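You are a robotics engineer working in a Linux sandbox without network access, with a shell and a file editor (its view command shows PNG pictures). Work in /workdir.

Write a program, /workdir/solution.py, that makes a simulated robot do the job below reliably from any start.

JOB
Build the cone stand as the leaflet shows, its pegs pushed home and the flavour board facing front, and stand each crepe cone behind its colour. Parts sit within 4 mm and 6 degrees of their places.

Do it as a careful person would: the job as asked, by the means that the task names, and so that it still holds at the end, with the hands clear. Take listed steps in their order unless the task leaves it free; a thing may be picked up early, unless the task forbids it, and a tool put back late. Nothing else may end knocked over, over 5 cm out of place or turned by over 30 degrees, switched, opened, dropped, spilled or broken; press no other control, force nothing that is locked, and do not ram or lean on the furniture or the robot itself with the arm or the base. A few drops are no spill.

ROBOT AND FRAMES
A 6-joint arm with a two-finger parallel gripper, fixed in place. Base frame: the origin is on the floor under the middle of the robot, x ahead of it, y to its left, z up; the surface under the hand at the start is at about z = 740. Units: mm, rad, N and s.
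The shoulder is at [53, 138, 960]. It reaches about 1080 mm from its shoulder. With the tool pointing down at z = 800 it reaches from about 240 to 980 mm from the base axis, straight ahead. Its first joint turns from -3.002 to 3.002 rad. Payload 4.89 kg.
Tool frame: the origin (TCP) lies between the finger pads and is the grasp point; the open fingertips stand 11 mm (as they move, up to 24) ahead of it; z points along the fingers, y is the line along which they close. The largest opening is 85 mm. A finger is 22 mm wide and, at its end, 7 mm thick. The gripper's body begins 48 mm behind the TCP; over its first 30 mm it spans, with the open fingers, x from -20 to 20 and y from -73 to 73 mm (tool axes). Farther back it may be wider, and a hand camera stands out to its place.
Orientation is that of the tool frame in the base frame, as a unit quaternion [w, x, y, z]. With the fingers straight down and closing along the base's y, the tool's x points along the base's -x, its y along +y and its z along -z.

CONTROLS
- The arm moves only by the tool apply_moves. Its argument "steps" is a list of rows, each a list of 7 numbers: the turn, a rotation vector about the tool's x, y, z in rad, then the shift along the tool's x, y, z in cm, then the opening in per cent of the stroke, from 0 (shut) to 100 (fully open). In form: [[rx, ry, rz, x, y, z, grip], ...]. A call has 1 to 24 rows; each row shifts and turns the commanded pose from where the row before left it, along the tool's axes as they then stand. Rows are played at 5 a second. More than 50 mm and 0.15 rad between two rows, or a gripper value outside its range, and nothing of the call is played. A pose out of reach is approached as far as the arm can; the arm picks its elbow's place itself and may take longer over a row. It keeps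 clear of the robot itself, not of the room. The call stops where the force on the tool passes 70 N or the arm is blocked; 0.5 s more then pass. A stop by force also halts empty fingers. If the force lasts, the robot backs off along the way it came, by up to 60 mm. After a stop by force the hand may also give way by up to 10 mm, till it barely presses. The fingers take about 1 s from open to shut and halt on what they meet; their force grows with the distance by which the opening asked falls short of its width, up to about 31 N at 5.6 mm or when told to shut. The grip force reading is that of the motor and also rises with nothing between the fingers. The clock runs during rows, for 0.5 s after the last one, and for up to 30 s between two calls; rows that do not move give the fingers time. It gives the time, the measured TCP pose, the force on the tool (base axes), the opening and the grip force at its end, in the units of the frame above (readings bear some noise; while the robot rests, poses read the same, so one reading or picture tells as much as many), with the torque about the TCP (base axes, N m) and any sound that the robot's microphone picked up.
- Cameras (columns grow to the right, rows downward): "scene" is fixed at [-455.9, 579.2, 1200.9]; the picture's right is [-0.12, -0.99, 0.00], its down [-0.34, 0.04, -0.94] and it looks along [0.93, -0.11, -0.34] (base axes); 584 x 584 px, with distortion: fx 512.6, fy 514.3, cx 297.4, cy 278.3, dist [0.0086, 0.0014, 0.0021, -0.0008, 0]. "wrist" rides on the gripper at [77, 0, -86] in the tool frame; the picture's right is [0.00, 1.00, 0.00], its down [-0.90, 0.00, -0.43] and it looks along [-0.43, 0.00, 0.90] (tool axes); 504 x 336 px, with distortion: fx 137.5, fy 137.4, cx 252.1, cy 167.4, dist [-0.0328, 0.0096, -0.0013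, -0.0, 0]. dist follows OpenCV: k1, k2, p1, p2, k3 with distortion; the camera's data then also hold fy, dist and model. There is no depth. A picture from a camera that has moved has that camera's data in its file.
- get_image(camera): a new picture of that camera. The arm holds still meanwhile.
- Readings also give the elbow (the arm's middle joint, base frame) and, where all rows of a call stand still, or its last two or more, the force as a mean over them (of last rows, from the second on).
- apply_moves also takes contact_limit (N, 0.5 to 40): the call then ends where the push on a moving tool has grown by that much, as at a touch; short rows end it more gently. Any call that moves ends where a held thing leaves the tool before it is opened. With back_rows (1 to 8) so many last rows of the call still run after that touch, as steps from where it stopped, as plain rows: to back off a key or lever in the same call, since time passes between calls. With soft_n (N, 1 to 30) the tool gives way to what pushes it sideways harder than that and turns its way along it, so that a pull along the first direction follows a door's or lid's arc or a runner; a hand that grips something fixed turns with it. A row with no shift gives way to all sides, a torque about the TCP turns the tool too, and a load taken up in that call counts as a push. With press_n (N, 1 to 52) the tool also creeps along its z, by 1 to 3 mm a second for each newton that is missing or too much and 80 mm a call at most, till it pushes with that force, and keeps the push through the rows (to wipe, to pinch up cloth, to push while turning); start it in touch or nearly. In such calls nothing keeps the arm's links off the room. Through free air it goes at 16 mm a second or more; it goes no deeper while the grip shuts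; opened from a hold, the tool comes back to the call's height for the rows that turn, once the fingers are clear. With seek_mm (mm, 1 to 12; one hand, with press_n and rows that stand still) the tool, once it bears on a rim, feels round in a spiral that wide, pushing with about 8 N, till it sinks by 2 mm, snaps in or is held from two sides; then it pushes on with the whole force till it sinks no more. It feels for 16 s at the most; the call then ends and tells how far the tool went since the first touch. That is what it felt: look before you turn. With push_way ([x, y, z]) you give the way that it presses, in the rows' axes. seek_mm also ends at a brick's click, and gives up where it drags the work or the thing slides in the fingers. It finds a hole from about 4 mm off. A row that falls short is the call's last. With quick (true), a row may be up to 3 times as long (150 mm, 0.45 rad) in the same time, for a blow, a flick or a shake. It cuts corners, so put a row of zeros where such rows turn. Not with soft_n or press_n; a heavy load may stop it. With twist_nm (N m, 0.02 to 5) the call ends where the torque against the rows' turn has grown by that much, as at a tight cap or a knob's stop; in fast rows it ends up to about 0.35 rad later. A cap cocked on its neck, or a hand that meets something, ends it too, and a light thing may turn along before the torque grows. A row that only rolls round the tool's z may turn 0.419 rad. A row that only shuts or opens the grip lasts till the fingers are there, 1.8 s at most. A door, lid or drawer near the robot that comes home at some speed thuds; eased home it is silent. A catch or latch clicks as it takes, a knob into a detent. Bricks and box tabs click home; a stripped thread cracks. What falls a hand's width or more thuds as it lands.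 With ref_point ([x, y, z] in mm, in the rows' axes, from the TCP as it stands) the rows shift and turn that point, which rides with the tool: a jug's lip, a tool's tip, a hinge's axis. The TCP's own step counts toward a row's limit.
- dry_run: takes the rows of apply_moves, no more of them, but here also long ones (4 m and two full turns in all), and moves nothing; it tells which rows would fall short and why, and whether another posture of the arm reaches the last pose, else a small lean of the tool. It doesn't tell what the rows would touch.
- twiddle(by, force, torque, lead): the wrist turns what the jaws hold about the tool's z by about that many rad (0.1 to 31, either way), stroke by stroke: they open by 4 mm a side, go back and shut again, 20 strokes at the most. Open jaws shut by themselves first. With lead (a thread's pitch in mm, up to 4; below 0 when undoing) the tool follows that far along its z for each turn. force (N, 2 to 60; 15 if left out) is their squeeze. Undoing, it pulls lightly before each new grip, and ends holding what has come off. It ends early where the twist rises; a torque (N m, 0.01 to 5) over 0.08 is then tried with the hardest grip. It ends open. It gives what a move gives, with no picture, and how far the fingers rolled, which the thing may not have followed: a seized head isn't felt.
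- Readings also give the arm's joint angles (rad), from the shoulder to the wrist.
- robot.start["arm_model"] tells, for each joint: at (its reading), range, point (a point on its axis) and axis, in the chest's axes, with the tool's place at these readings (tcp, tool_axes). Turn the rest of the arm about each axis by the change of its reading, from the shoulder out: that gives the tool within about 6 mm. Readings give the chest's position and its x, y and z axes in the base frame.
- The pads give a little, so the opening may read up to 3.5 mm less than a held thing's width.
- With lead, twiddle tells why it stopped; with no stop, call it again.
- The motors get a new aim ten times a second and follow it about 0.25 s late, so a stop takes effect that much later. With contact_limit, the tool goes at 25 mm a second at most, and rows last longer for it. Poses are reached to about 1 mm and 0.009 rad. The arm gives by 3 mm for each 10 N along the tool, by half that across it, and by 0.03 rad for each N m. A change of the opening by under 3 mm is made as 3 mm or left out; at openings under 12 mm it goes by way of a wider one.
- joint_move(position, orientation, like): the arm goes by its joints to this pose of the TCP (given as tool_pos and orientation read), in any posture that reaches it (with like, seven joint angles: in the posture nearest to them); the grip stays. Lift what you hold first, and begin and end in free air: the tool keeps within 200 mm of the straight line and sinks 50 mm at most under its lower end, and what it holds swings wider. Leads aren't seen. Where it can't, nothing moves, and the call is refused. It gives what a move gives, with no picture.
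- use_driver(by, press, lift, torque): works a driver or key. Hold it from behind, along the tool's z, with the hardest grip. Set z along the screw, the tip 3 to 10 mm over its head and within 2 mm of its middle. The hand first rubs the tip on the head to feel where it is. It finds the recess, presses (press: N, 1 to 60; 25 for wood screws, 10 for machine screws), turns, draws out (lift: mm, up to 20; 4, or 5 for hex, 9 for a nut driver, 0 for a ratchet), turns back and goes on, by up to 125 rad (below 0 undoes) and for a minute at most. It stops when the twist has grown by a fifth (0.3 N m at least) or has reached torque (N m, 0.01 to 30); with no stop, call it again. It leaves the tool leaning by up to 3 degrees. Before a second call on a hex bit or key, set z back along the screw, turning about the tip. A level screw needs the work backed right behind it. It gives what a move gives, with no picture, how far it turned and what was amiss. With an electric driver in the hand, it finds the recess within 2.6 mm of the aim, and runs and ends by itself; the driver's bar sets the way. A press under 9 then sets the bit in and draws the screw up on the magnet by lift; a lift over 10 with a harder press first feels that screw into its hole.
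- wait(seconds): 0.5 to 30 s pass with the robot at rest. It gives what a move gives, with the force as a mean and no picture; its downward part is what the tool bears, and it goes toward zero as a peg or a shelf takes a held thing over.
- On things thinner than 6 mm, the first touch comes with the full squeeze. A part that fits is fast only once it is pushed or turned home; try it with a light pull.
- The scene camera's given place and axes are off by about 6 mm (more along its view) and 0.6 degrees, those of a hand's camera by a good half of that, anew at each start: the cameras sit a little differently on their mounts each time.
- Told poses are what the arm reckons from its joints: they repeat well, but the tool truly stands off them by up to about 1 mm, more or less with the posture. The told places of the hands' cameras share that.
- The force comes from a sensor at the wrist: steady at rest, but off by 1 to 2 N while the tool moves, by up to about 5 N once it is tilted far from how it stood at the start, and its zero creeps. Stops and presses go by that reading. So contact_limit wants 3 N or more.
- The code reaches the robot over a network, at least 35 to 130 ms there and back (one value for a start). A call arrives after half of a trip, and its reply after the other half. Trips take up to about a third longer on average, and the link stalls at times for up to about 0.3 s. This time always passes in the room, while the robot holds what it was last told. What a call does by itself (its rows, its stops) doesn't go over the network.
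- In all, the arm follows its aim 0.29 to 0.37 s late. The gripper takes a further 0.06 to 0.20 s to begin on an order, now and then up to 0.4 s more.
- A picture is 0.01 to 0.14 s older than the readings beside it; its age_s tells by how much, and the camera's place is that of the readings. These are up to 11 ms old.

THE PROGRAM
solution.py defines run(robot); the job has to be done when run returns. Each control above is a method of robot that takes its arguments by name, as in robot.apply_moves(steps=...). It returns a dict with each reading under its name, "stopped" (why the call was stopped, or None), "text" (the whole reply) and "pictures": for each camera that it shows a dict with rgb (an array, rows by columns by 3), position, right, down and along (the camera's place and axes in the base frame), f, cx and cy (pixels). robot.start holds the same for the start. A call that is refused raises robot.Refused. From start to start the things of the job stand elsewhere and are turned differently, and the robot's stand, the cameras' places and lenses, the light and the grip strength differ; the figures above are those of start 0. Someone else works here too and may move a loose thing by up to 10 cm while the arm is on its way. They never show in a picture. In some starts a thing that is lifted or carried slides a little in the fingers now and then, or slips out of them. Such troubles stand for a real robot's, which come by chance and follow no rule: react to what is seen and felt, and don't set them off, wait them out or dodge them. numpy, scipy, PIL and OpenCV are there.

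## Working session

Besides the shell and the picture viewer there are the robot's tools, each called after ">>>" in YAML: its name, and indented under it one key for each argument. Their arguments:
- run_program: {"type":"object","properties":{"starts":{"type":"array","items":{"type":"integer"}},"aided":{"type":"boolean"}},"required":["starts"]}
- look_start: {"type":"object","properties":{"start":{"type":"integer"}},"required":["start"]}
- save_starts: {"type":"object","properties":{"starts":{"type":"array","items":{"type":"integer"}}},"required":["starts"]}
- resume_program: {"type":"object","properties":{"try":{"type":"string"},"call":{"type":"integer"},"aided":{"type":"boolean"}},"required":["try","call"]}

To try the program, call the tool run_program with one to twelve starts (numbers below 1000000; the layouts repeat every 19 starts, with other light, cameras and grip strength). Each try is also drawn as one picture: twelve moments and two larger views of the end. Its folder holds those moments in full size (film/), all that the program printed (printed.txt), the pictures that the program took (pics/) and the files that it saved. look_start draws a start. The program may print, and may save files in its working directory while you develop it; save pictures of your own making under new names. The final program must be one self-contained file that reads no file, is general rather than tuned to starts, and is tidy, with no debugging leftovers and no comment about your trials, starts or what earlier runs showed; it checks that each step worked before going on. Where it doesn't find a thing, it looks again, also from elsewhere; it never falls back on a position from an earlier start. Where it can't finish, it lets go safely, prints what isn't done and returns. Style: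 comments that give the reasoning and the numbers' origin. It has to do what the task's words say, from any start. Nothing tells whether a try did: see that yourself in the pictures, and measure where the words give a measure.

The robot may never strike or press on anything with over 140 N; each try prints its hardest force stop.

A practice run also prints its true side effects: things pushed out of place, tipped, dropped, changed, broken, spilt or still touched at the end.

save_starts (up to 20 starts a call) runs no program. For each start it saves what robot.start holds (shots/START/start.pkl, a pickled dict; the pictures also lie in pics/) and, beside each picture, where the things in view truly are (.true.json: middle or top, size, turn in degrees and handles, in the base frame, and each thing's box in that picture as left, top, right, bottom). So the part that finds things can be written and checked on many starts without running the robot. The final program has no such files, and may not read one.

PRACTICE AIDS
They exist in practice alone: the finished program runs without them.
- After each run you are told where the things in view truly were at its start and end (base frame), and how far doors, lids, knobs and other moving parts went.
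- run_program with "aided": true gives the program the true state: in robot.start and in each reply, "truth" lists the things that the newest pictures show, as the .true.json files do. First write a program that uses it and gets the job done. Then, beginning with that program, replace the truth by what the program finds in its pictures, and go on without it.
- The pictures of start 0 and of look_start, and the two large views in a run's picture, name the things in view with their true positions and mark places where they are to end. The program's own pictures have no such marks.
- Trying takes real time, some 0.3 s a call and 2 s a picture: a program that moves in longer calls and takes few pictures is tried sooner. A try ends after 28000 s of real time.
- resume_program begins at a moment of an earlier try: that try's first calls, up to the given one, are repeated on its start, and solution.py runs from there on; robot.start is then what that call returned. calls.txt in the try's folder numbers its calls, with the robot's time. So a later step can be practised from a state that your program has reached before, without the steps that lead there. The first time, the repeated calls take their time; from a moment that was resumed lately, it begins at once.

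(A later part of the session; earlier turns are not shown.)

```bash
cd /workdir && cat src/f_job.py
```

```text
# -------------------------------------------------------------------------------------- job

def slanted(end, rise):
    """Turns a long part about one of its ends so that the other one rises by so much."""
    return pose(end, rise / 2 / (end @ end) * np.cross(UP, end)) @ pose(-end)


class Job(Planner):
    """Takes the parts and puts them in their seats."""
    ATTEMPTS = 12  # for one step; each regrip and each search after a drop counts as one

    # ---------------------------------------------------------------------------- taking

    def choose(self, name, seat):
        """The loose part for this seat: one that has fallen, else the nearest."""
        for thing in self.loose:
            if not thing.known:
                self.search(thing)
        parts = [t for t in self.loose if t.name == name]
        unread = [t for t in parts if not t.colour
                  and (name == "cone" or name == "board" and self.upright(t))]
        if unread:
            place = np.mean([t.place for t in unread], 0)
            views = self.look_around(place, 230 if name == "board" else 300, 130)
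            for thing in unread:
                thing.known = self.spot(thing, views)
            if name == "board":
                self.read_board(unread[0], views)
            else:
                self.read_cones(unread, views)
            trace("colours", *[t.colour for t in unread])
            if not all(t.known and t.colour for t in unread):
                for thing in unread:
                    thing.colour = None
                raise Trouble(f"the colours of the {name} could not be read")
        if name == "cone":
            board = next(t for t in self.built if t.name == "board")
            parts = [t for t in parts
                     if t.colour == board.colour[round(seat[0, 3] / HOLE_PITCH) + 1]]
        if not parts:
            self.survey()
            raise Trouble(f"a {name} is missing")
        return min(parts, key=lambda t: (self.upright(t),
                                         norm(t.place - (self.plinth.at @ seat)[:3, 3])))

    def approach(self, thing, seat):
        """Comes down over the part in two stages, measuring it at each, till it is seen to stay
        where it is. Returns the grip, and the way back from it that clears the part."""
        for _ in range(5):
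            grip = self.plan(thing, seat)
            self.arm.opening = grip.opening
            skin = put(inv(grip.tool), thing.shape.skin)
            back = pose((skin[abs(skin[:, 0]) < 20, 2].min() - 8 - tip_reach(grip.opening)) * UP)
            # Right over the board the camera would see only its edge.
            aside = -40 * thing.at[:3, 1] * (thing.name == "board" and grip.width < 10)
            for height, slack in ((70, 8), (0, 3)):
                before = thing.at @ grip.tool
                view = self.look_from(shifted(before @ back, height * UP + aside))
                if not self.spot(thing, [view]):
                    thing.known = False
                    raise Trouble(f"the {thing.name} is no longer where it was")
                if thing.name == "cone" and not thing.colour:
                    raise Trouble("the cones have been moved")
                if norm(put(thing.at @ grip.tool, X * 30) - put(before, X * 30)) > slack:
                    break
            else:
                return grip, back
        raise Trouble(f"the {thing.name} could not be measured")

    def close(self, grip):
        """Closes the fingers and returns their width. A cone is felt for in steps, each from
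        open, as the jaws leave out small changes. 1.1 N holds it without sliding; the nearer
        the opening comes to the one that would crush it, the less force is made do with."""
        arm = self.arm
        if not grip.shut:
            return arm.grip(0)
        for more, enough in ((.7, 1.8), (.3, 1.1), (.1, .9), (-.1, .5)):
            arm.grip(grip.shut + more)
            trace("closing", arm.opening, arm.width, arm.reading["gripper_force"])
            if arm.reading["gripper_force"] >= enough:
                return arm.width
            arm.grip(grip.opening)
        return arm.grip(grip.shut - .3)

    def shove(self, tool, stroke):
        arm = self.arm
        arm.opening = 0.
        self.travel(shifted(tool, 50 * UP))
        # A shelf tips at under 1 N, so 4 N means that it has met something.
        if arm.go(tool, step=5, contact_limit=4):
            arm.go(shifted(tool, stroke), step=5, contact_limit=4)
        arm.by(pose(50 * UP - 3 * stroke / norm(stroke)), step=10)

    def take(self, thing, seat):
        arm = self.arm
        try:
            grip, back = self.approach(thing, seat)
        except NoGrip:
            shove = thing.name == "shelf" and lean_of(thing.at) > 1 and self.plan_shove(thing)
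            if shove:
                self.shove(*shove)
            raise
        tool = thing.at @ grip.tool
        thing.known = False  # till it is held, as the fingers may upset it
        arm.move(tool @ back, step=20)
        if not arm.go(tool, step=5, contact_limit=6):
            if norm((arm.at - tool)[:3, 3]) > 3:
                raise Trouble(f"the fingers met something on their way to the {thing.name}")
            arm.by(pose(2 * UP))  # off the table: the fingertips advance as they shut
        width = self.close(grip)
        trace("gripped", width, arm.reading["gripper_force"], arm.force)
        if not grip.width - 2.5 < width < grip.widest:
            raise Trouble(f"the fingers missed the {thing.name}")
        self.loose.remove(thing)
        left_behind = thing.copy()
        self.held, self.grip, self.hold = thing, grip, inv(arm.at) @ thing.at
        self.square()
        thing.known, thing.sunk, arm.least_width = True, 0., grip.width - 2.6
        arm.move(shifted(arm.aim, min(LIFTS[thing.name], 80) * UP), step=10)
        trace("lifted", arm.width, arm.force)
        # A cone is held too lightly for the fingers to feel whether it has come along.
        view = self.look()
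        if not self.see_held(view) and agreement([left_behind], [view], self.things) > SURE:
            raise Dropped(f"the {thing.name} has stayed behind")

    def release(self, known):
        """Books the held part as loose, at the pose in which it left the fingers."""
        thing, self.held, self.arm.least_width = self.held, None, -np.inf
        thing.at, thing.known = self.arm.at @ self.hold, known
        self.loose.append(thing)
        return thing

    def let_go(self, known=True):
        self.release(known)
        self.arm.grip(self.grip.widest + 3.5)
        self.arm.move(self.arm.aim @ pose((self.grip.pads[2, 3] - 57) * UP), step=8)

    def set_down(self, at):
        """Puts the held part down for the time being. It is looked at anew before it is used."""
        # A cone that goes back into the tray starts with its tip over its hole.
        above = shifted(at, (90 if self.held.name == "cone" and lean_of(at) < .1 else 25) * UP)
        self.see_held(self.look_from(above @ inv(self.hold)))
        self.bring(above, step=10)
        if self.bring(shifted(at, 8 * UP), step=5, contact_limit=3):
            self.poke(shifted(at, -12 * UP * (self.held.name != "cone")), 3)
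        self.arm.by(pose(self.arm.force.clip(0, 3) * UP / 3))
        self.let_go(known=False)

    # --------------------------------------------------------------------------- placing

    def tool_for(self, seat, offset=(0, 0, 0)):
        """The tool pose that puts the held part at the seat, plus an offset in the stand's axes."""
        return self.plinth.at @ pose(offset) @ seat @ inv(self.hold)

    def miss(self, seat):
        """How far the held part stands from its seat, in the stand's axes."""
        return (inv(self.plinth.at) @ self.arm.at @ self.hold - seat)[:3, 3]

    def hover(self, seat, offset):
        """Brings the held part near its seat, and measures both till neither changes."""
        for extra in (40, 0, 0, 0, 0):
            goal = self.tool_for(seat, offset + extra * UP)
            if goal[2, 2] > -.5:
                raise Trouble(f"the {self.held.name} has swung in the fingers")
            view = self.look_from(goal)
            self.see_held(view)
            if not self.see_stand([view]):
                self.see_stand(self.look_around(self.plinth.place, 440))
            elif not extra and norm((self.tool_for(seat, offset) - goal)[:3, 3]) < 1.5:
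                return
        raise Trouble(f"the {self.held.name} could not be lined up")

    def bring(self, at, **options):
        """Moves the held part to this pose."""
        return self.arm.by(at @ inv(self.arm.at @ self.hold), **options)

    def poke(self, at, limit=4):
        """Moves the held part slowly to this pose, and tells whether it met nothing."""
        return self.bring(at, step=1.5, contact_limit=limit)

    def expect(self, seat, slack=4):
        """Checks that the held part has come to rest at its seat."""
        trace("after", self.miss(seat), self.arm.force, self.arm.torque)
        if norm(self.miss(seat)) > slack:
            self.arm.by(pose(35 * UP), step=4)
            raise Trouble(f"the {self.held.name} did not go home")

    def near_end(self, end):
        """Of the held part's two ends, the one toward the camera."""
        return max(end, -end, key=lambda e: put(self.hold, e)[0])

    def dip(self, start, end, by):
        """Centres the held part's lower end at its start pose, and lowers it from there."""
        arm = self.arm
        if not self.bring(shifted(start, 6 * UP), step=5, contact_limit=5):
            trace("DIP STOPPED", self.held.name, arm.force)
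            return False
        arm.centre(put(self.hold, end), put(start, end))
        trace("centred", put(inv(start) @ arm.at @ self.hold, end) - end, turn_of(inv(start) @ arm.at @ self.hold))
        return self.poke(shifted(arm.at @ self.hold, by))

    def find_groove(self, seat, lean, end, short, across, line_up):
        """Dips one corner of a plate into its groove, so far short of the groove's end. The
        groove is 1.2 mm wider than the plate, so tries 0.8 mm apart can't step over it.
        Returns the pose in which the plate's foot is level with the rim."""
        for i, side in enumerate((0, .8, -.8, 1.6, -1.6, 2.4, -2.4)):
            if i in (0, 1, 3, 5):
                line_up()
            rim = self.plinth.at @ seat @ pose(side * across + GROOVE_DEPTH * UP, lean)
            start = rim @ pose(5 * UP - short * end / norm(end)) @ slanted(end, 15)
            if self.dip(start, end, -(9.5 if norm(lean) else 12) * rim[:3, 2]):
                return rim
            self.arm.by(pose(12 * UP), step=4)
        raise Trouble(f"the {self.held.name} did not find its groove")

    def set_cheek(self, seat):
        """One corner first, then to that end of the groove, then level and down."""
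        rim = self.find_groove(seat, 0 * X, 70 * Y, 4.5, X,
                               lambda: self.hover(seat, (GROOVE_DEPTH + 14) * UP))
        self.bring(rim @ pose(.8 * Y - 7 * UP) @ slanted(70 * Y, 13), step=2)
        trace("wall", self.miss(seat), self.arm.force, self.arm.torque)
        self.poke(rim @ pose(1.2 * Y - 8 * UP), 6)
        self.poke(rim @ pose(-(GROOVE_DEPTH + 6) * UP), 8)
        self.expect(seat)

    def set_shelf(self, seat):
        """Onto one tenon after the other: the cheeks have play in their grooves, so the first
        one leans along when the second slot is brought over its tenon."""
        end = self.near_end(CHEEK_X * X)
        firsts, seconds = [0, .7, -.7, 1.4, -1.4], [0, .7, -.7, 1.4, -1.4]
        while firsts and seconds:
            self.hover(seat, (TENON_HEIGHT + 14) * UP + 55 * np.sign(seat[1, 3]) * Y)
            top = self.plinth.at @ seat @ pose(TENON_HEIGHT * UP)
            second = top @ pose(seconds[0] * X)
            hold = self.hold
            if not (self.dip(top @ pose((firsts[0], 0, 3)) @ slanted(end, 9), end, -9 * UP)
                    and self.has_kept(hold)):
                firsts.pop(0)
            elif not (self.poke(second @ pose(-6 * UP) @ slanted(end, 9))
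                      and self.poke(second @ pose(-7 * UP)) and self.has_kept(hold)):
                seconds.pop(0)
            else:
                self.poke(top @ pose(-(TENON_HEIGHT + 5) * UP), 8)
                return self.expect(seat)
            self.arm.by(pose(14 * UP), step=4)
        raise Trouble("the shelf did not find its tenons")

    def has_kept(self, hold):
        """A shelf whose end lands on a tenon turns in the pads before the force stops the move:
        by about 0.04 rad, where one that only rubs on the tenon turns by 0.01 at most."""
        self.see_held(self.look())
        return norm(turn_of(inv(hold) @ self.hold)) < .02

    def set_peg(self, seat):
        """Feels for the shelf with the peg, and slides it along the shelf till it binds. Its
        shank is 21 mm long, so it starts 25 mm out."""
        arm, out = self.arm, seat[:3, 0]
        self.hover(seat, 27 * out + 14 * UP)
        if self.poke(self.plinth.at @ pose(25 * out - 8 * UP) @ seat, 3):
            arm.by(pose(self.plinth.at[:3, :3] @ (8 * out)), step=4)
            raise Trouble("the peg did not meet the shelf")
        height = self.miss(seat)[2]
        trace("height", height)
        self.hold = self.hold @ pose(-height * UP)
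        pads = self.grip.pads[:3, 3]
        arm.centre(pads, put(self.tool_for(seat, 25 * out + .5 * UP), pads))
        # The stand begins to slide at about 6 N.
        self.poke(self.plinth.at @ pose(-1 * out + .5 * UP) @ seat, 4)
        trace("pushed", self.miss(seat))
        if self.miss(seat) @ out > 19:
            arm.by(pose(self.plinth.at[:3, :3] @ (12 * out)), step=3)
            raise Trouble("the peg did not enter its hole")

    def regrip_board(self):
        """Seen edge-on, the board doesn't show whether it has slid or swung in the fingers. So it
        is pressed level on the front shelf, and gripped anew while it stands there."""
        arm = self.arm
        self.hover(LEDGE, 40 * UP)
        if self.bring(self.plinth.at @ pose(-8 * UP) @ LEDGE, step=3, contact_limit=12):
            raise Trouble("the board did not meet the shelf")
        trace("felt", self.miss(LEDGE), arm.force, arm.torque)
        arm.grip(self.grip.widest + 3.5)
        arm.go(self.tool_for(LEDGE), step=3, rest=1, contact_limit=6)
        arm.grip(0)
        self.hold = inv(arm.at) @ self.plinth.at @ LEDGE
        self.square()
        arm.move(shifted(arm.aim, 20 * UP), step=8)

    def set_board(self, seat):
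        """Leaning, the board goes 4.5 mm into its groove, where it stands by itself. A swing may
        have shifted it lengthwise by 10 mm, so the groove's end is felt for."""
        def line_up():
            self.regrip_board()
            self.hover(seat, (GROOVE_DEPTH + 14) * UP - 20 * Y)

        end = self.near_end(90 * X)
        rim = self.find_groove(seat @ pose(-.45 * Y), LEAN, end, 14, Y, line_up)
        self.bring(rim @ pose(end / 9 - 4.5 * UP) @ slanted(end, 13), step=1.05, contact_limit=3)
        along = (put(inv(rim) @ self.arm.at @ self.hold, end) - end)[0]
        trace("wall", along * np.sign(end[0]), self.miss(seat), self.arm.force, self.arm.torque)
        self.poke(rim @ pose(along * X + end / 100 - 4.5 * UP), 6)
        trace("in", self.miss(seat), self.arm.force, self.arm.torque)

    def set_cone(self, seat):
        """The tip has 16 mm to spare all round, and the cone centres itself as it sinks."""
        self.hover(seat, (CONE_SINKS + 12) * UP)
        self.arm.move(self.tool_for(seat, 25 * UP), step=8, contact_limit=3)
        self.see_held(self.look())
        self.poke(self.plinth.at @ pose(-1 * UP) @ seat, 3)
        self.expect(seat, 7)

    # ------------------------------------------------------------- pressing and checking

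    def flat_hand(self, seat):
        """A function that gives the pose of the hand at a seat, with its fingertips at a point
        of the seat's frame and closing along its x, the way round that suits the last joint."""
        def tool(tips, width=0, yaw=QUARTER):
            return self.plinth.at @ seat @ Grip(0, width, tips, yaw).tool

        if abs(self.arm.posture(tool(0 * X))[1]) < 2.6:
            return tool
        return lambda tips, width=0: tool(tips, width, -QUARTER)

    def press_peg(self, peg, seat):
        """The stand is too light to take the push, so the fingers pinch the peg's head against
        the tenon. They pass over the shank, and follow the middle of what is between them.
        The peg is home when their opening is that of head and tenon together."""
        arm, tool, home = self.arm, self.flat_hand(seat), PEG_HEAD[1] - PEG_HEAD[0] + 9
        proud = max((inv(self.plinth.at @ seat) @ peg.at)[0, 3], 0)

        def pinch(proud):
            return tool((PEG_HEAD[1] + (proud - home) / 2, 0, 9.5), home)

        arm.opening = home + proud + 14
        self.see_stand([self.look_from(shifted(pinch(proud), 25 * UP))])
        arm.move(shifted(pinch(proud), 15 * UP), step=10)
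        arm.move(pinch(proud), step=3, contact_limit=6)
        for left in np.linspace(proud, 0, int(proud / 3.5) + 2):
            arm.opening = home + left
            arm.move(pinch(left), rest=2)
        width = arm.grip(0)
        trace("pinched", proud, width, arm.reading["gripper_force"], arm.force)
        arm.grip(width + 10)
        arm.move(shifted(arm.aim, 30 * UP), step=10)
        return abs(width - home) < 2.5

    def press_board(self, board, seat):
        """With shut fingers, pushes the board upright so that it sinks, and presses on both of
        its ends to feel their height. An end that rides on the rim is pushed off it."""
        arm, tool, top = self.arm, self.flat_hand(seat), BOARD_HEIGHT

        def nudge(start, end):
            self.travel(tool((*start, top + 30)))
            arm.move(tool((*start, top + 3)), step=5, contact_limit=4)
            arm.go(tool((*end, top + 3)), step=2, contact_limit=4)
            arm.move(tool((*np.add(start, end) / 2, top + 30)), step=8)

        def height(x):
            arm.move(tool((x, -9, top + 30)), step=15)
            if arm.go(tool((x, -9, top + 8)), step=5, contact_limit=4):
                arm.go(tool((x, -9, top - 4)), step=2, contact_limit=6)
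            felt = (arm.at - tool((x, -9, top)))[2, 3]
            arm.move(tool((x, -9, top + 30)), step=10)
            return felt

        arm.opening = 0.
        self.see_stand([self.look_from(tool((0, -36, top + 60)))])
        # A finger is 22 mm wide, and the two are 14 mm thick together.
        nudge((0, -36), (0, -16.5))
        for _ in range(2):
            left, right = height(-60), height(60)
            trace("board top", left, right)
            if abs(left - right) < 5:
                break
            side = np.sign(right - left)
            trace("BOARD HIGH", left, right)
            nudge((side * 122, -9), (side * 96.5, -9))
        return max(abs(left), abs(right)) < 2.5

    def check(self, thing, seat):
        """Whether a part that needs no push is in its seat. One picture is unsure along its line
        of sight, so a doubt is settled from four sides."""
        views = [self.look_from(shifted(self.arm.aim, 15 * UP))]
        self.see_stand(views)
        return self.sits(thing, seat, views) or self.sits(thing, seat, self.look_stand_over())

    def look_stand_over(self):
        views = self.look_around(self.plinth.place, 400)
        self.see_stand(views)
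        return views

    def sits(self, thing, seat, views):
        """Whether the part is seen in its seat."""
        trial, others = thing.copy(self.plinth.at @ seat), self.without(thing)
        unmoved = agreement([trial], views, others)
        score = fit([trial], views, others, (3, 3, 3, .03, .03, .03), frame=level(trial.middle))
        shift, turn = trial.offset(self.plinth.at @ seat)
        trace("sits", unmoved, score, shift, turn)
        shift[2] /= thing.shape.rough  # seen from above, a cone's height is unsure
        return unmoved > max(SEEN, score - .1) or score > SEEN and norm(shift) < 4.5 and turn < .09

    def nearly_seated(self, thing, seat):
        """Whether a loose part lies so near its seat that at most a push is lacking."""
        shift, turn = thing.offset(self.plinth.at @ seat)
        middle, slack, slant = {"peg": ((8.5, 0, 0), (11, 2.5, 3), .15),
                                "board": ((0, -2, 7), (25, 12, 9), .4)}.get(thing.name, (0, 3, .08))
        return turn < slant and all(abs(shift @ (self.plinth.at @ seat)[:3, :3] - middle) < slack)

    def unbuild(self, thing):
        trace("UNBUILD", thing.name)
        self.built.remove(thing)
        self.loose.append(thing)
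        thing.known = False

    def review(self):
        """Looks the stand over, and takes back steps whose parts have been upset. Only those of
        the kind that came last can be: the others are held by what came after them."""
        exposed = [t for t in self.built
                   if t.name == self.built[-1].name and t.name in ("cheek", "shelf", "cone")]
        if exposed:
            views = self.look_stand_over()
            for thing in exposed:
                if not self.sits(thing, STEPS[thing.step][1], views):
                    self.unbuild(thing)

    # ----------------------------------------------------------------------------- steps

    def open_steps(self):
        return sorted(set(range(len(STEPS))) - {thing.step for thing in self.built})

    def attempt(self, step):
        """Brings a part to this step's seat, or to a stop on its way there."""
        name, seat = STEPS[step]
        thing = self.held or self.choose(name, seat)
        if self.held or not self.nearly_seated(thing, seat):
            if not self.held:
                self.take(thing, seat)
            seat, stop = self.destination(seat)
            if seat is None:
                return self.set_down(stop)
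            getattr(self, "set_" + name)(seat)
            self.let_go()
        self.loose.remove(thing)
        self.built.append(thing)
        thing.step, done = step, False
        try:
            done = getattr(self, "press_" + name, self.check)(thing, seat)
        finally:
            if done:
                thing.at = self.plinth.at @ seat
            else:
                self.unbuild(thing)

    def recover(self, trouble):
        """Gets the hand clear after a failed attempt."""
        arm = self.arm
        if isinstance(trouble, Dropped) and self.held:
            if self.held.name != "cone" or not self.see_held(self.look()):
                thing = self.release(known=False)
                thing.at = shifted(thing.at, (self.table - thing.skin[:, 2].min()) * UP)
        if not self.held and self.gaps(arm.at, arm.width, arm.width, self.obstacles()).min() < 60:
            arm.grip(min(arm.width + 8, 85))
            arm.go(arm.pulled_in(shifted(arm.aim @ pose(-30 * UP), 60 * UP)), step=15)

    def build(self):
        """Works through the open steps, and looks the stand over after a drop and at the end."""
        self.survey()
        attempts, reviews, trouble = [0] * len(STEPS), 0, None
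        while self.open_steps():
            step = self.open_steps()[0]
            attempts[step] += 1
            if attempts[step] > self.ATTEMPTS:
                raise Trouble(f"the {STEPS[step][0]} could not be put in its place")
            try:
                if trouble:
                    last, trouble = trouble, None
                    self.recover(last)
                    if isinstance(last, Dropped):
                        self.review()
                        step = self.open_steps()[0]
                self.attempt(step)
                if not self.open_steps() and reviews < 2:
                    reviews += 1
                    self.review()
            except Trouble as error:
                trace("DROPPED" if isinstance(error, Dropped) else "TROUBLE", STEPS[step][0], error, self.arm.at[:3, 3])
                trouble = error

    def withdraw(self):
        """Puts down what is still held, and takes the hand back to where it began."""
        try:
            self.recover(None)
            if self.held:
                holes = [at for at in self.holes if self.held.name == "cone"
                         and not self.is_taken(self.held.copy(at))]
                self.set_down(self.easiest(self.held, holes[0], self.grip, self.obstacles(),
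                                           tool=inv(self.hold))[1] if holes else self.as_it_hangs())
            self.travel(tool_pose(self.arm.robot.start))
        except Trouble as trouble:
            self.recover(trouble)


def run(robot):
    job = Job(robot)
    for stage in (job.build, job.withdraw):
        try:
            stage()
        except Exception as error:  # whatever ends the job, the hand still has to get clear
            trace("STOPPED", __import__("traceback").format_exc())
            print(f"Stopped early: {error}.")
    lacking = [STEPS[step][0] for step in job.open_steps()]
    print(f"Not in place: {', '.join(lacking)}." if lacking else "The stand is built and filled.")
```

```bash
cd /workdir && cat src/d_scene.py
```

```text
# ------------------------------------------------------------------------------------ scene

MIDDLE = np.array([480., 400.])  # of the area that the arm reaches on the table
COUNTS = {"shelf": 2, "cheek": 2, "board": 1, "peg": 4, "cone": 6}
FLAVOURS = ["red", "yellow", "brown"]
# Shares of edge points that agree. Right fits reach 0.65 to 0.95 and wrong ones mostly under
# 0.5, but a shelf that is off by one hole reaches 0.7.
SEEN, SURE = .58, .8
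# How far a part may turn out to sit differently in the pads: mm across, along the closing line
# and down, then rad about these. A peg is too small to be measured there, and the board shows
# only its edge; their heights are felt instead.
PLAY = {"cheek": (4, .4, 4, .01, .04, .01), "shelf": (4, .4, 4, .002, .04, .002),
        "cone": (4, .4, 4, .05, .04, .05)}


def favourite(scores):
    """The index of the best score; the first, which stands for no change, wins a near tie."""
    return int(np.argmax(np.array(scores) - .03 * (np.arange(len(scores)) > 0)))


def groove_darkness(views, plinth):
    """How much darker than the wood behind it the board's groove is, if the plinth lies at
    about this pose. The groove is sought up to 8 mm to either side."""
    strip = np.stack(np.meshgrid(np.arange(-80, 81, 8), np.arange(-8, 25, 2) + BOARD_Y,
                                 [PLINTH_TOP]), -1)[:, :, 0]
    lights = [np.median(view.sample("tint", put(plinth, strip))[..., 2], 1) for view in views]
    return np.median([np.median(light[-5:]) - light[:9].min() for light in lights])


def share_out(names, red, yellow):
    """Gives each of some things one of the names, by how red and how yellow it looks."""
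    merit = np.array([{"red": red, "yellow": yellow, "brown": 0 * red}[name] for name in names])
    return [names[i] for i in linear_sum_assignment(merit.T, maximize=True)[1]]


class Scene:
    """What is known of the table, and the looks and moves that keep it up to date."""
    HIGH = 255.  # over the table: the empty hand clears the back row of cones, at 216 mm

    def __init__(self, robot):
        self.arm = Arm(robot)
        self.table = 740.
        self.plinth, self.ground = None, None
        self.loose, self.built, self.fixtures = [], [], []
        self.holes = []  # of the tray, as the poses of the cones that stood in them
        self.held, self.grip, self.hold = None, None, None  # hold: the part's pose in the tool

    @property
    def things(self):
        return [t for t in [self.plinth] + self.built + self.loose + self.fixtures
                if t and t.known]

    def without(self, thing):
        return [t for t in self.things if t is not thing]

    def obstacles(self, thing=None):
        """Points on all other things; those that are being sought may still be where they were."""
        guessed = [t for t in self.loose if not t.known and t is not thing]
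        return np.vstack([np.zeros((1, 3))] + [t.skin for t in self.without(thing) + guessed])

    def upright(self, thing):
        """Whether the part stands as the kit is laid out."""
        return (lean_of(thing.at) < .06
                and abs(thing.place[2] - self.table - KINDS[thing.name].foot) < 6)

    # ---------------------------------------------------------------------------- moving

    def gaps(self, tool, width, opening, points):
        """How far each box of the hand, and last the wrist, is from the points and the table."""
        links = self.arm.posture(tool)[3]
        wrist = min(cdist(links, points[::4]).min(), links[:, 2].min() - self.table)
        near = points[cdist(points, tool[None, :3, 3] - 90 * tool[:3, 2])[:, 0] < 180]
        return np.r_[box_gaps(hand_boxes(width, opening), tool, near, self.table),
                     wrist - Arm.GIRTH]

    def headroom(self, way):
        """For each pose of a way, the height at which the tool is 20 mm clear of everything, and
        a held part, which may slide or swing on the way, 35 mm."""
        arm, points, cell = self.arm, self.obstacles(), 5
        heights = np.full((600, 600), self.table, np.float32)
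        np.maximum.at(heights, tuple((points[:, :2].T / cell + 300).astype(int)), points[:, 2])
        heights = cv2.dilate(heights, np.ones((9, 9)))
        hand = np.vstack([hand_points(arm.width), hand_points(arm.opening)])
        ball = Arm.GIRTH * np.c_[circle(0, 0, .7, 8), -np.ones(8)]
        needed = []
        for at in way:
            part = [put(at @ self.hold, self.held.shape.skin) - 15 * UP] if self.held else []
            points = np.vstack([put(at, hand), *part, *(arm.posture(at)[3][:, None] + ball)])
            below = heights[tuple((points[:, :2].T / cell + 300).astype(int))]
            needed.append(at[2, 3] + (below - points[:, 2]).max() + 20)
        return np.array(needed)

    def travel(self, goal):
        """Rises, crosses over what is in the way, and comes down at the goal. A part is carried
        low for as long as the way is free, so that it hasn't far to fall."""
        def at_height(at, z):
            return arm.pulled_in(shifted(at, (z - at[2, 3]) * UP))

        arm = self.arm
        far = norm((goal - arm.aim)[:2, 3])
        if far > 15 or norm(turn_of(inv(goal) @ arm.aim)) > .15:
            way = arm.way(goal, 15)
            needed = self.headroom(way)
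            height = max(needed.max(), self.table + self.HIGH * (far > 200 and not self.held))
            low = max(arm.aim[2, 3], needed[0])
            free = np.argmax(needed > low) - 2
            if self.held and free > 3 and low < height - 50:
                arm.move(at_height(arm.aim, low))
                arm.move(at_height(way[free], low))
            for end in (arm.aim, goal):
                if end[2, 3] < height:
                    arm.move(at_height(end, height))
        arm.move(goal, rest=1)

    def look(self):
        view = self.arm.look()
        if self.held:
            self.held.at = view.tool @ self.hold
        return view

    def look_from(self, goal):
        self.travel(self.arm.pulled_in(goal))
        return self.look()

    def look_around(self, place, height, radius=115.):
        """Pictures from four sides of a place, with the camera this high over the table or as
        much higher as keeps the hand 20 mm clear. It sits 77 mm beside and 86 mm over the TCP."""
        arm, points, views = self.arm, self.obstacles(), []
        if not self.held:
            arm.opening = 85.
        swing = arm.posture(down(place, 0))[0] + arm.random.uniform(-.3, .3)
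        for yaw in swing + np.array([-2.3, -.77, .77, 2.3]):
            # A held part fills the picture's middle, so the place is then passed on one side.
            offset = put(level(0, yaw), (77 - radius, 120 * bool(self.held), 0))
            tool = arm.pulled_in(down((*(place + offset)[:2], self.table + height - 86), yaw))
            while self.gaps(tool, 0, 85, points).min() < 20:
                tool = arm.pulled_in(shifted(tool, 10 * UP))
            views.append(self.look_from(tool))
        return views

    def overview(self, shift=0.):
        """Pictures of the whole table from high above; a shift gives other points of view."""
        return [self.look_from(down((r - 600 * abs(shift)) * heading(az + shift)
                                    + (self.table + 360) * UP, az + 3 * shift, tilt))
                for az, r, tilt in ((.1, 630, 0), (.47, 600, 0), (.87, 600, 0), (1.31, 640, 0),
                                    (1.22, 760, .26), (.73, 720, .26), (.26, 780, .26))]

    # ------------------------------------------------------------------------- surveying

    def survey(self):
        """Finds the parts that aren't known yet, their holders, the leaflet and the bare table.
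        It looks up to three times, from other places each time."""
        views = []
        for shift in (0, .2, -.2):
            views += self.overview(shift)
            if not self.plinth:
                self.arm.mount.green = np.median([view.greenest() for view in views], 0)
                self.arm.walls = Ground(views, self.table, ()).walls()
                self.calibrate(find(KINDS["plinth"], views, self.table, MIDDLE, 620, 2))
            if self.plinth and all([self.discover(name, views) for name in COUNTS]):
                break
        if not self.plinth:
            raise Trouble("the plinth was not found")
        self.ground = Ground(views, self.table, [self.plinth] + self.loose)
        if self.fixtures:
            return
        self.fixtures = [t for _, t in find(KINDS["leaflet"], views, self.table, MIDDLE, 620, 1)]
        self.holes = [t.at for t in self.loose if t.name == "cone"]
        for kind, name, shape in (("cheek", "rack", RACK), ("board", "holder", HOLDER),
                                  ("cone", "tray", TRAY)):
            parts = [t for t in self.loose if t.name == kind]
            if parts:
                places = np.array([t.place[:2] for t in parts])
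                row = np.linalg.svd(places - places.mean(0))[2][0]
                yaw = np.arctan2(row[1], row[0]) if kind == "cone" else yaw_of(parts[0].at)
                self.fixtures.append(Thing(name, shape, level((*places.mean(0), self.table), yaw)))

    def calibrate(self, candidates):
        """Looks at the plinth in four postures, which gives the camera's true mount, the
        table's height, and the side of the plinth that has the board's groove."""
        arm = self.arm
        for _, plinth in candidates:
            swing = arm.posture(down(plinth.place, 0))[0]
            views = [self.look_from(shifted(down(plinth.place + 255 * UP, swing + turn, tilt),
                                            (50 - 280 * tilt) * heading(swing + turn)))
                     for turn, tilt in ((-1.9, 0), (0, .3), (0, -.45), (1.9, 0))]
            # It may have been moved since the overview.
            found = find(KINDS["plinth"], views, self.table, plinth.place, 130, 1)
            plinth.at = max(turned((found[0][1] if found else plinth).at, 2),
                            key=lambda at: groove_darkness(views, at))
            calibrate(arm.mount, views, plinth)
            trace("calibration", [groove_darkness(views, at) for at in turned(plinth.at, 2)], [agreement([plinth], [view]) for view in views], plinth.place, arm.mount.error[:3, 3])
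            if min(agreement([plinth], [view]) for view in views) > SURE:
                self.plinth, self.table = plinth, plinth.place[2]
                return
            arm.mount.error = np.eye(4)

    def is_taken(self, trial, thing=None):
        """Whether the table and the known things fill much of the room that a part would take
        up. Inside a thing lies what it hides from three sides."""
        skin = trial.skin
        taken = skin[:, 2] < self.table - 3
        for other in self.without(thing):
            if other.name == trial.name:
                taken |= KDTree(other.skin).query(skin)[0] < 4
            local = put(inv(other.at), skin)
            taken |= np.all([other.shape.hides(local, 1e4 * way) for way in (X, Y, UP)], 0)
        return taken.mean() > .4

    def discover(self, name, views):
        """Adds parts of this kind that aren't known yet. Tells whether all are known now."""
        def missing():
            return COUNTS[name] - sum(t.name == name for t in self.built + self.loose)

        kind = KINDS[name]
        if missing():
            for looks, thing in find(kind, views, self.table, MIDDLE, 620, COUNTS[name] + 3, .5):
                score = fit([thing], views, self.things)
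                trace("discover", name, looks / kind.least, score, thing.place)
                # Either colours or edges must be good: from so far away, a thin plate's edges
                # merge in a soft picture.
                enough = SEEN - .15 if looks > kind.least else SURE
                if missing() and score > enough and not self.is_taken(thing):
                    self.loose.append(thing)
        return not missing()

    # ------------------------------------------------------------------------- following

    def spot(self, thing, views):
        """Measures a loose part anew, and seeks it nearby if it isn't where it was."""
        others = self.without(thing)
        best = thing.copy()
        score = fit([best], views, others, frame=level(thing.middle))
        for radius in (40, 130) if self.upright(thing) else ():
            for _, trial in find(KINDS[thing.name], views, self.table, thing.place, radius,
                                 COUNTS[thing.name] + 1):
                # A board looks alike both ways round, but is hardly turned far when it is moved.
                if thing.name == "board":
                    trial.at = min(turned(trial.at, 2), key=lambda at: thing.offset(at)[1])
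                agrees = fit([trial], views, others)
                if agrees > score + .05 and not self.is_taken(trial, thing):
                    best, score = trial, agrees
            if score > SURE:
                break
        trace("MOVED" if score > SEEN and norm(best.middle - thing.middle) > 9 else "spot", thing.name, score, best.middle - thing.middle)
        if score > SEEN:
            self.put_right(thing, best.at)
        return score > SEEN

    def put_right(self, thing, at):
        """Notes where a loose part has been found. If a cone stands in another place, the tray
        may have been moved, and it is no longer sure which cone is which."""
        moved = norm(at[:2, 3] - thing.place[:2]) > 20
        thing.at, thing.known = at, True
        thing.sunk = KINDS[thing.name].sunk * self.upright(thing)
        if moved and thing.name == "cone" and thing.sunk:
            for other in self.loose:
                other.colour = None if other.sunk else other.colour

    def settled(self, thing):
        """The part laid down exactly, if it is nearly in one of its ways of lying on the table,
        or of standing in its holder."""
        place = (*thing.middle[:2], self.table)
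        ways = [thing.copy(level(place, yaw_of(thing.at @ inv(rest))) @ rest)
                for rest in RESTS[thing.name] + [level(KINDS[thing.name].foot * UP)]
                if lean_of(thing.at @ inv(rest)) < .15]
        ways = [way for way in ways if norm(way.middle - thing.middle) < 5]
        return min(ways, key=lambda way: norm(way.middle - thing.middle), default=None)

    def guesses(self, thing, views, centre, radius):
        """Poses in which a part is likely to be: as it was, seated, as the kit is laid out, or
        lying like that on the stand."""
        poses = [thing.at] + [self.plinth.at @ seat for name, seat in STEPS if name == thing.name]
        for floor in (0, PLINTH_TOP, *SHELF_TOP) if thing.name == "shelf" else (0,):
            poses += [t.at for _, t in find(KINDS[thing.name], views, self.table + floor, centre,
                                            radius, COUNTS[thing.name] + 1, .6 if floor else 1)]
        return [at for at in poses if abs(at[:2, 3] - centre[:2]).max() < radius]

    def locate(self, thing, views, centre, radius):
        """A part that may lie in any way within a square round the centre, or None. It has to
        fit the pictures' edges, and to fill room in which they show something new."""
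        others, trials = self.without(thing), []
        maps = [novelty(view, thing.name, others, self.ground) for view in views]
        for at in (self.guesses(thing, views, centre, radius)
                   + seek(thing, views, maps, self.table, centre, radius)[:10]):
            trial = Thing(thing.name, thing.shape, at)
            score = fit([trial], views, others, ANY_WAY, frame=level(trial.middle))
            if thing.name == "shelf" and trial.at[2, 2] < 0:
                trial.at = trial.at @ pose(SHELF_THICK * UP, np.pi * X)
            if thing.name == "cone":  # its x is made to point down, as in its way of lying
                trial.at = trial.at @ level(0, np.arctan2(-trial.at[2, 1], -trial.at[2, 0]))
            trials.append((score, trial))
            trial = self.settled(trial)
            if trial:
                trials.append((fit([trial], views, others, frame=level(trial.middle)) + .04, trial))
        trials = [(score, newness(trial, views, maps, others), trial) for score, trial in trials
                  if score > SEEN and not self.is_taken(trial, thing)]
        trials = sorted([t for t in trials if t[1] > .54], key=lambda t: -t[0] - t[1])
        trace("locate", thing.name, *[np.r_[s, f, t.middle, t.at[2, :3]] * (100, 100, 1, 1, 1, 1, 1, 1) for s, f, t in trials[:3]])
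        return trials[0][2] if trials else None

    def search(self, thing):
        """Looks for a part that has fallen or been moved: round the place where it was last,
        then all over the table. Where it is found, it is measured from close by."""
        size = np.ptp(thing.shape.skin, axis=0).max()
        last = np.r_[thing.middle[:2], self.table + 60]
        everywhere = [np.r_[MIDDLE + step, last[2]]
                      for step in itertools.product((-300, 0, 300), repeat=2)]
        for places in ([last], everywhere):
            views = self.overview() if places is everywhere else self.look_around(last, 360)
            self.see_stand(views)
            for place in sorted(places, key=lambda p: norm(p - last)):
                found = self.locate(thing, views, place, 170 + size / 2)
                if found:
                    close = self.look_around(found.middle,
                                             found.middle[2] - self.table + 130 + size / 2)
                    self.see_stand(close)
                    found = self.locate(found, close, found.middle, 30 + size * .7)
                if found:
                    self.put_right(thing, found.at)
                    if thing.name == "board":
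                        self.read_board(thing, close)
                    return
        raise Trouble(f"the {thing.name} was not found")

    def see_stand(self, views):
        """Measures the stand anew, and seeks it nearby if it has been moved."""
        frame = [self.plinth] + [t for t in self.built if t.name in ("cheek", "shelf")]
        others = [t for t in self.things if t not in frame] + [self.held] * bool(self.held)
        if min(norm(view.eye - self.plinth.place) for view in views) > 450:
            return False

        def attempt(at):
            change = at @ inv(self.plinth.at)
            group = [t.copy(change @ t.at) for t in frame]
            return fit(group, views, others, (8, 8, 1, 0, 0, .1)), group[0].at

        score, at = attempt(self.plinth.at)
        if score < SEEN:
            # The plinth looks much alike both ways round, but is hardly turned far.
            guesses = [min(turned(t.at, 2), key=lambda at: self.plinth.offset(at)[1])
                       for _, t in find(KINDS["plinth"], views, self.table, at[:3, 3], 130, 1)]
            guesses += [at @ level((x, y, 0), yaw) for x in (-15, 0, 15) for y in (-15, 0, 15)
                        for yaw in (-.07, 0, .07)]
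            score, at = max([(score, at)] + [attempt(g) for g in guesses], key=lambda a: a[0])
        change = at @ inv(self.plinth.at)
        trace("STAND" if score > SEEN and norm(at[:3, 3] - self.plinth.place) > 6 else "stand", score, (inv(self.plinth.at) @ at)[:3, 3], turn_of(change)[2])
        if score > SEEN:
            for thing in [self.plinth] + self.built:
                thing.at = change @ thing.at
        return score > SEEN

    def square(self):
        """Flat pads leave a held part no offset along, and no turn but about, the closing line."""
        across = self.hold[:3, :3] @ self.grip.tool[:3, 1]
        skew = Rotation.align_vectors([0, 1, 0], across)[0].as_rotvec()
        pads = self.grip.pads
        self.hold = pads @ pose(turn=skew) @ inv(pads) @ self.hold
        self.hold[1, 3] -= (self.hold @ self.grip.tool @ pads)[1, 3]

    def see_held(self, view):
        """Measures the part in the fingers. It may have slid down in them, or swung. Tells
        whether it was seen."""
        thing = self.held
        if thing.name not in PLAY:
            return True
        before = self.hold  # trace
        self.square()
        # A frame between the pads, with its y along the closing line and its z downward.
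        pads = view.tool @ self.grip.pads
        pads = pads @ pose(turn=np.arctan2(-pads[2, 0], -pads[2, 2]) * Y)

        def trials(slides, swings):
            between = inv(pads) @ view.tool @ self.hold
            return [thing.copy(pads @ pose(slid * UP, swung * Y) @ between)
                    for slid in slides for swung in swings]

        def best_of(trials):
            scores = [fit([t], [view], self.things, PLAY[thing.name], (3, 2, 1.5, 1.5), pads)
                      for t in trials]
            return max(scores), trials[favourite(scores)]

        score, best = best_of(trials((0, 4, 8, 12), (0, .05, -.05)))
        if score < SURE + .08:
            wider = (trials(range(-8, 40, 4), np.arange(-.3, .31, .06)) if thing.name == "cone"
                     else []) + trials((0, 5, 10, 15), np.arange(-1.6, 1.6, .04))
            other = best_of(sorted(wider, key=lambda t: -agreement([t], [view], self.things))[:8])
            if other[0] > max(score, SEEN) + .12:
                score, best = other
                trace("SWUNG", thing.name, score)
        if score > SEEN:
            self.hold = inv(view.tool) @ best.at
        thing.at = view.tool @ self.hold
        P = self.grip.pads  # trace
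        d = inv(P) @ self.hold @ inv(before) @ P  # trace
        trace("held", score, d[:3, 3], turn_of(d), (inv(P) @ self.hold @ self.grip.tool @ P)[:3, 3])
        return score > SEEN

    # --------------------------------------------------------------------------- colours

    def read_board(self, board, views):
        """Turns the board's pose so that its print is at the front and upright, and notes the
        colours. Each patch is about 50 mm wide, between 25 and 53 mm up."""
        # The blank back is even; on the front, yellow has far less blue than the others.
        board.colour, contrast = None, .2
        spots = np.array([(x, -4.6, z) for x in range(-15, 16, 5) for z in (36, 41, 46)])
        for at in turned(board.at, 2) + turned(board.at @ pose(BOARD_HEIGHT * UP, np.pi * X), 2):
            # At a grazing angle the print merges with the white edge.
            eyes = put(inv(at), [view.eye for view in views]) - board.shape.middle
            facing = [view for view, eye in zip(views, eyes) if -eye[1] > .25 * norm(eye)]
            patches = [samples("tint", facing, put(at, spots + x * X), [board] + self.things)
                       for x in (-58, 0, 58) if facing]
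            if min(map(len, patches), default=0) > 9:
                red, blue, _ = np.transpose([np.median(p, 0) for p in patches])
                trace("patches", red, blue)
                if np.ptp(blue) > contrast:
                    best, board.colour, contrast = at, share_out(FLAVOURS, red, -blue), np.ptp(blue)
        if board.colour:
            board.at = best

    def read_cones(self, cones, views):
        """Notes the cones' colours by the fruit round the cream. Against the table, only the red
        fruit is redder than 1, and only the yellow has no parts darker than -0.55."""
        fruit = np.vstack([np.c_[circle(0, 0, r), np.full(24, CONE.RIM + 1)] for r in (13, 16, 19)])
        seen = [samples("tint", views, put(cone.at, fruit), ()) for cone in cones]
        if min(map(len, seen)) < 50:
            return
        names = FLAVOURS * 2
        for other in self.built + self.loose:
            if other.name == "cone" and other not in cones and other.colour in names:
                names.remove(other.colour)
        red = np.array([np.quantile(s[:, 0], .9) for s in seen]) - 1
        yellow = np.array([np.quantile(s[:, 2], .2) for s in seen]) + .55
        trace("fruit", red, yellow)
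        for cone, colour in zip(cones, share_out(names, red, yellow)):
            cone.colour = colour
```

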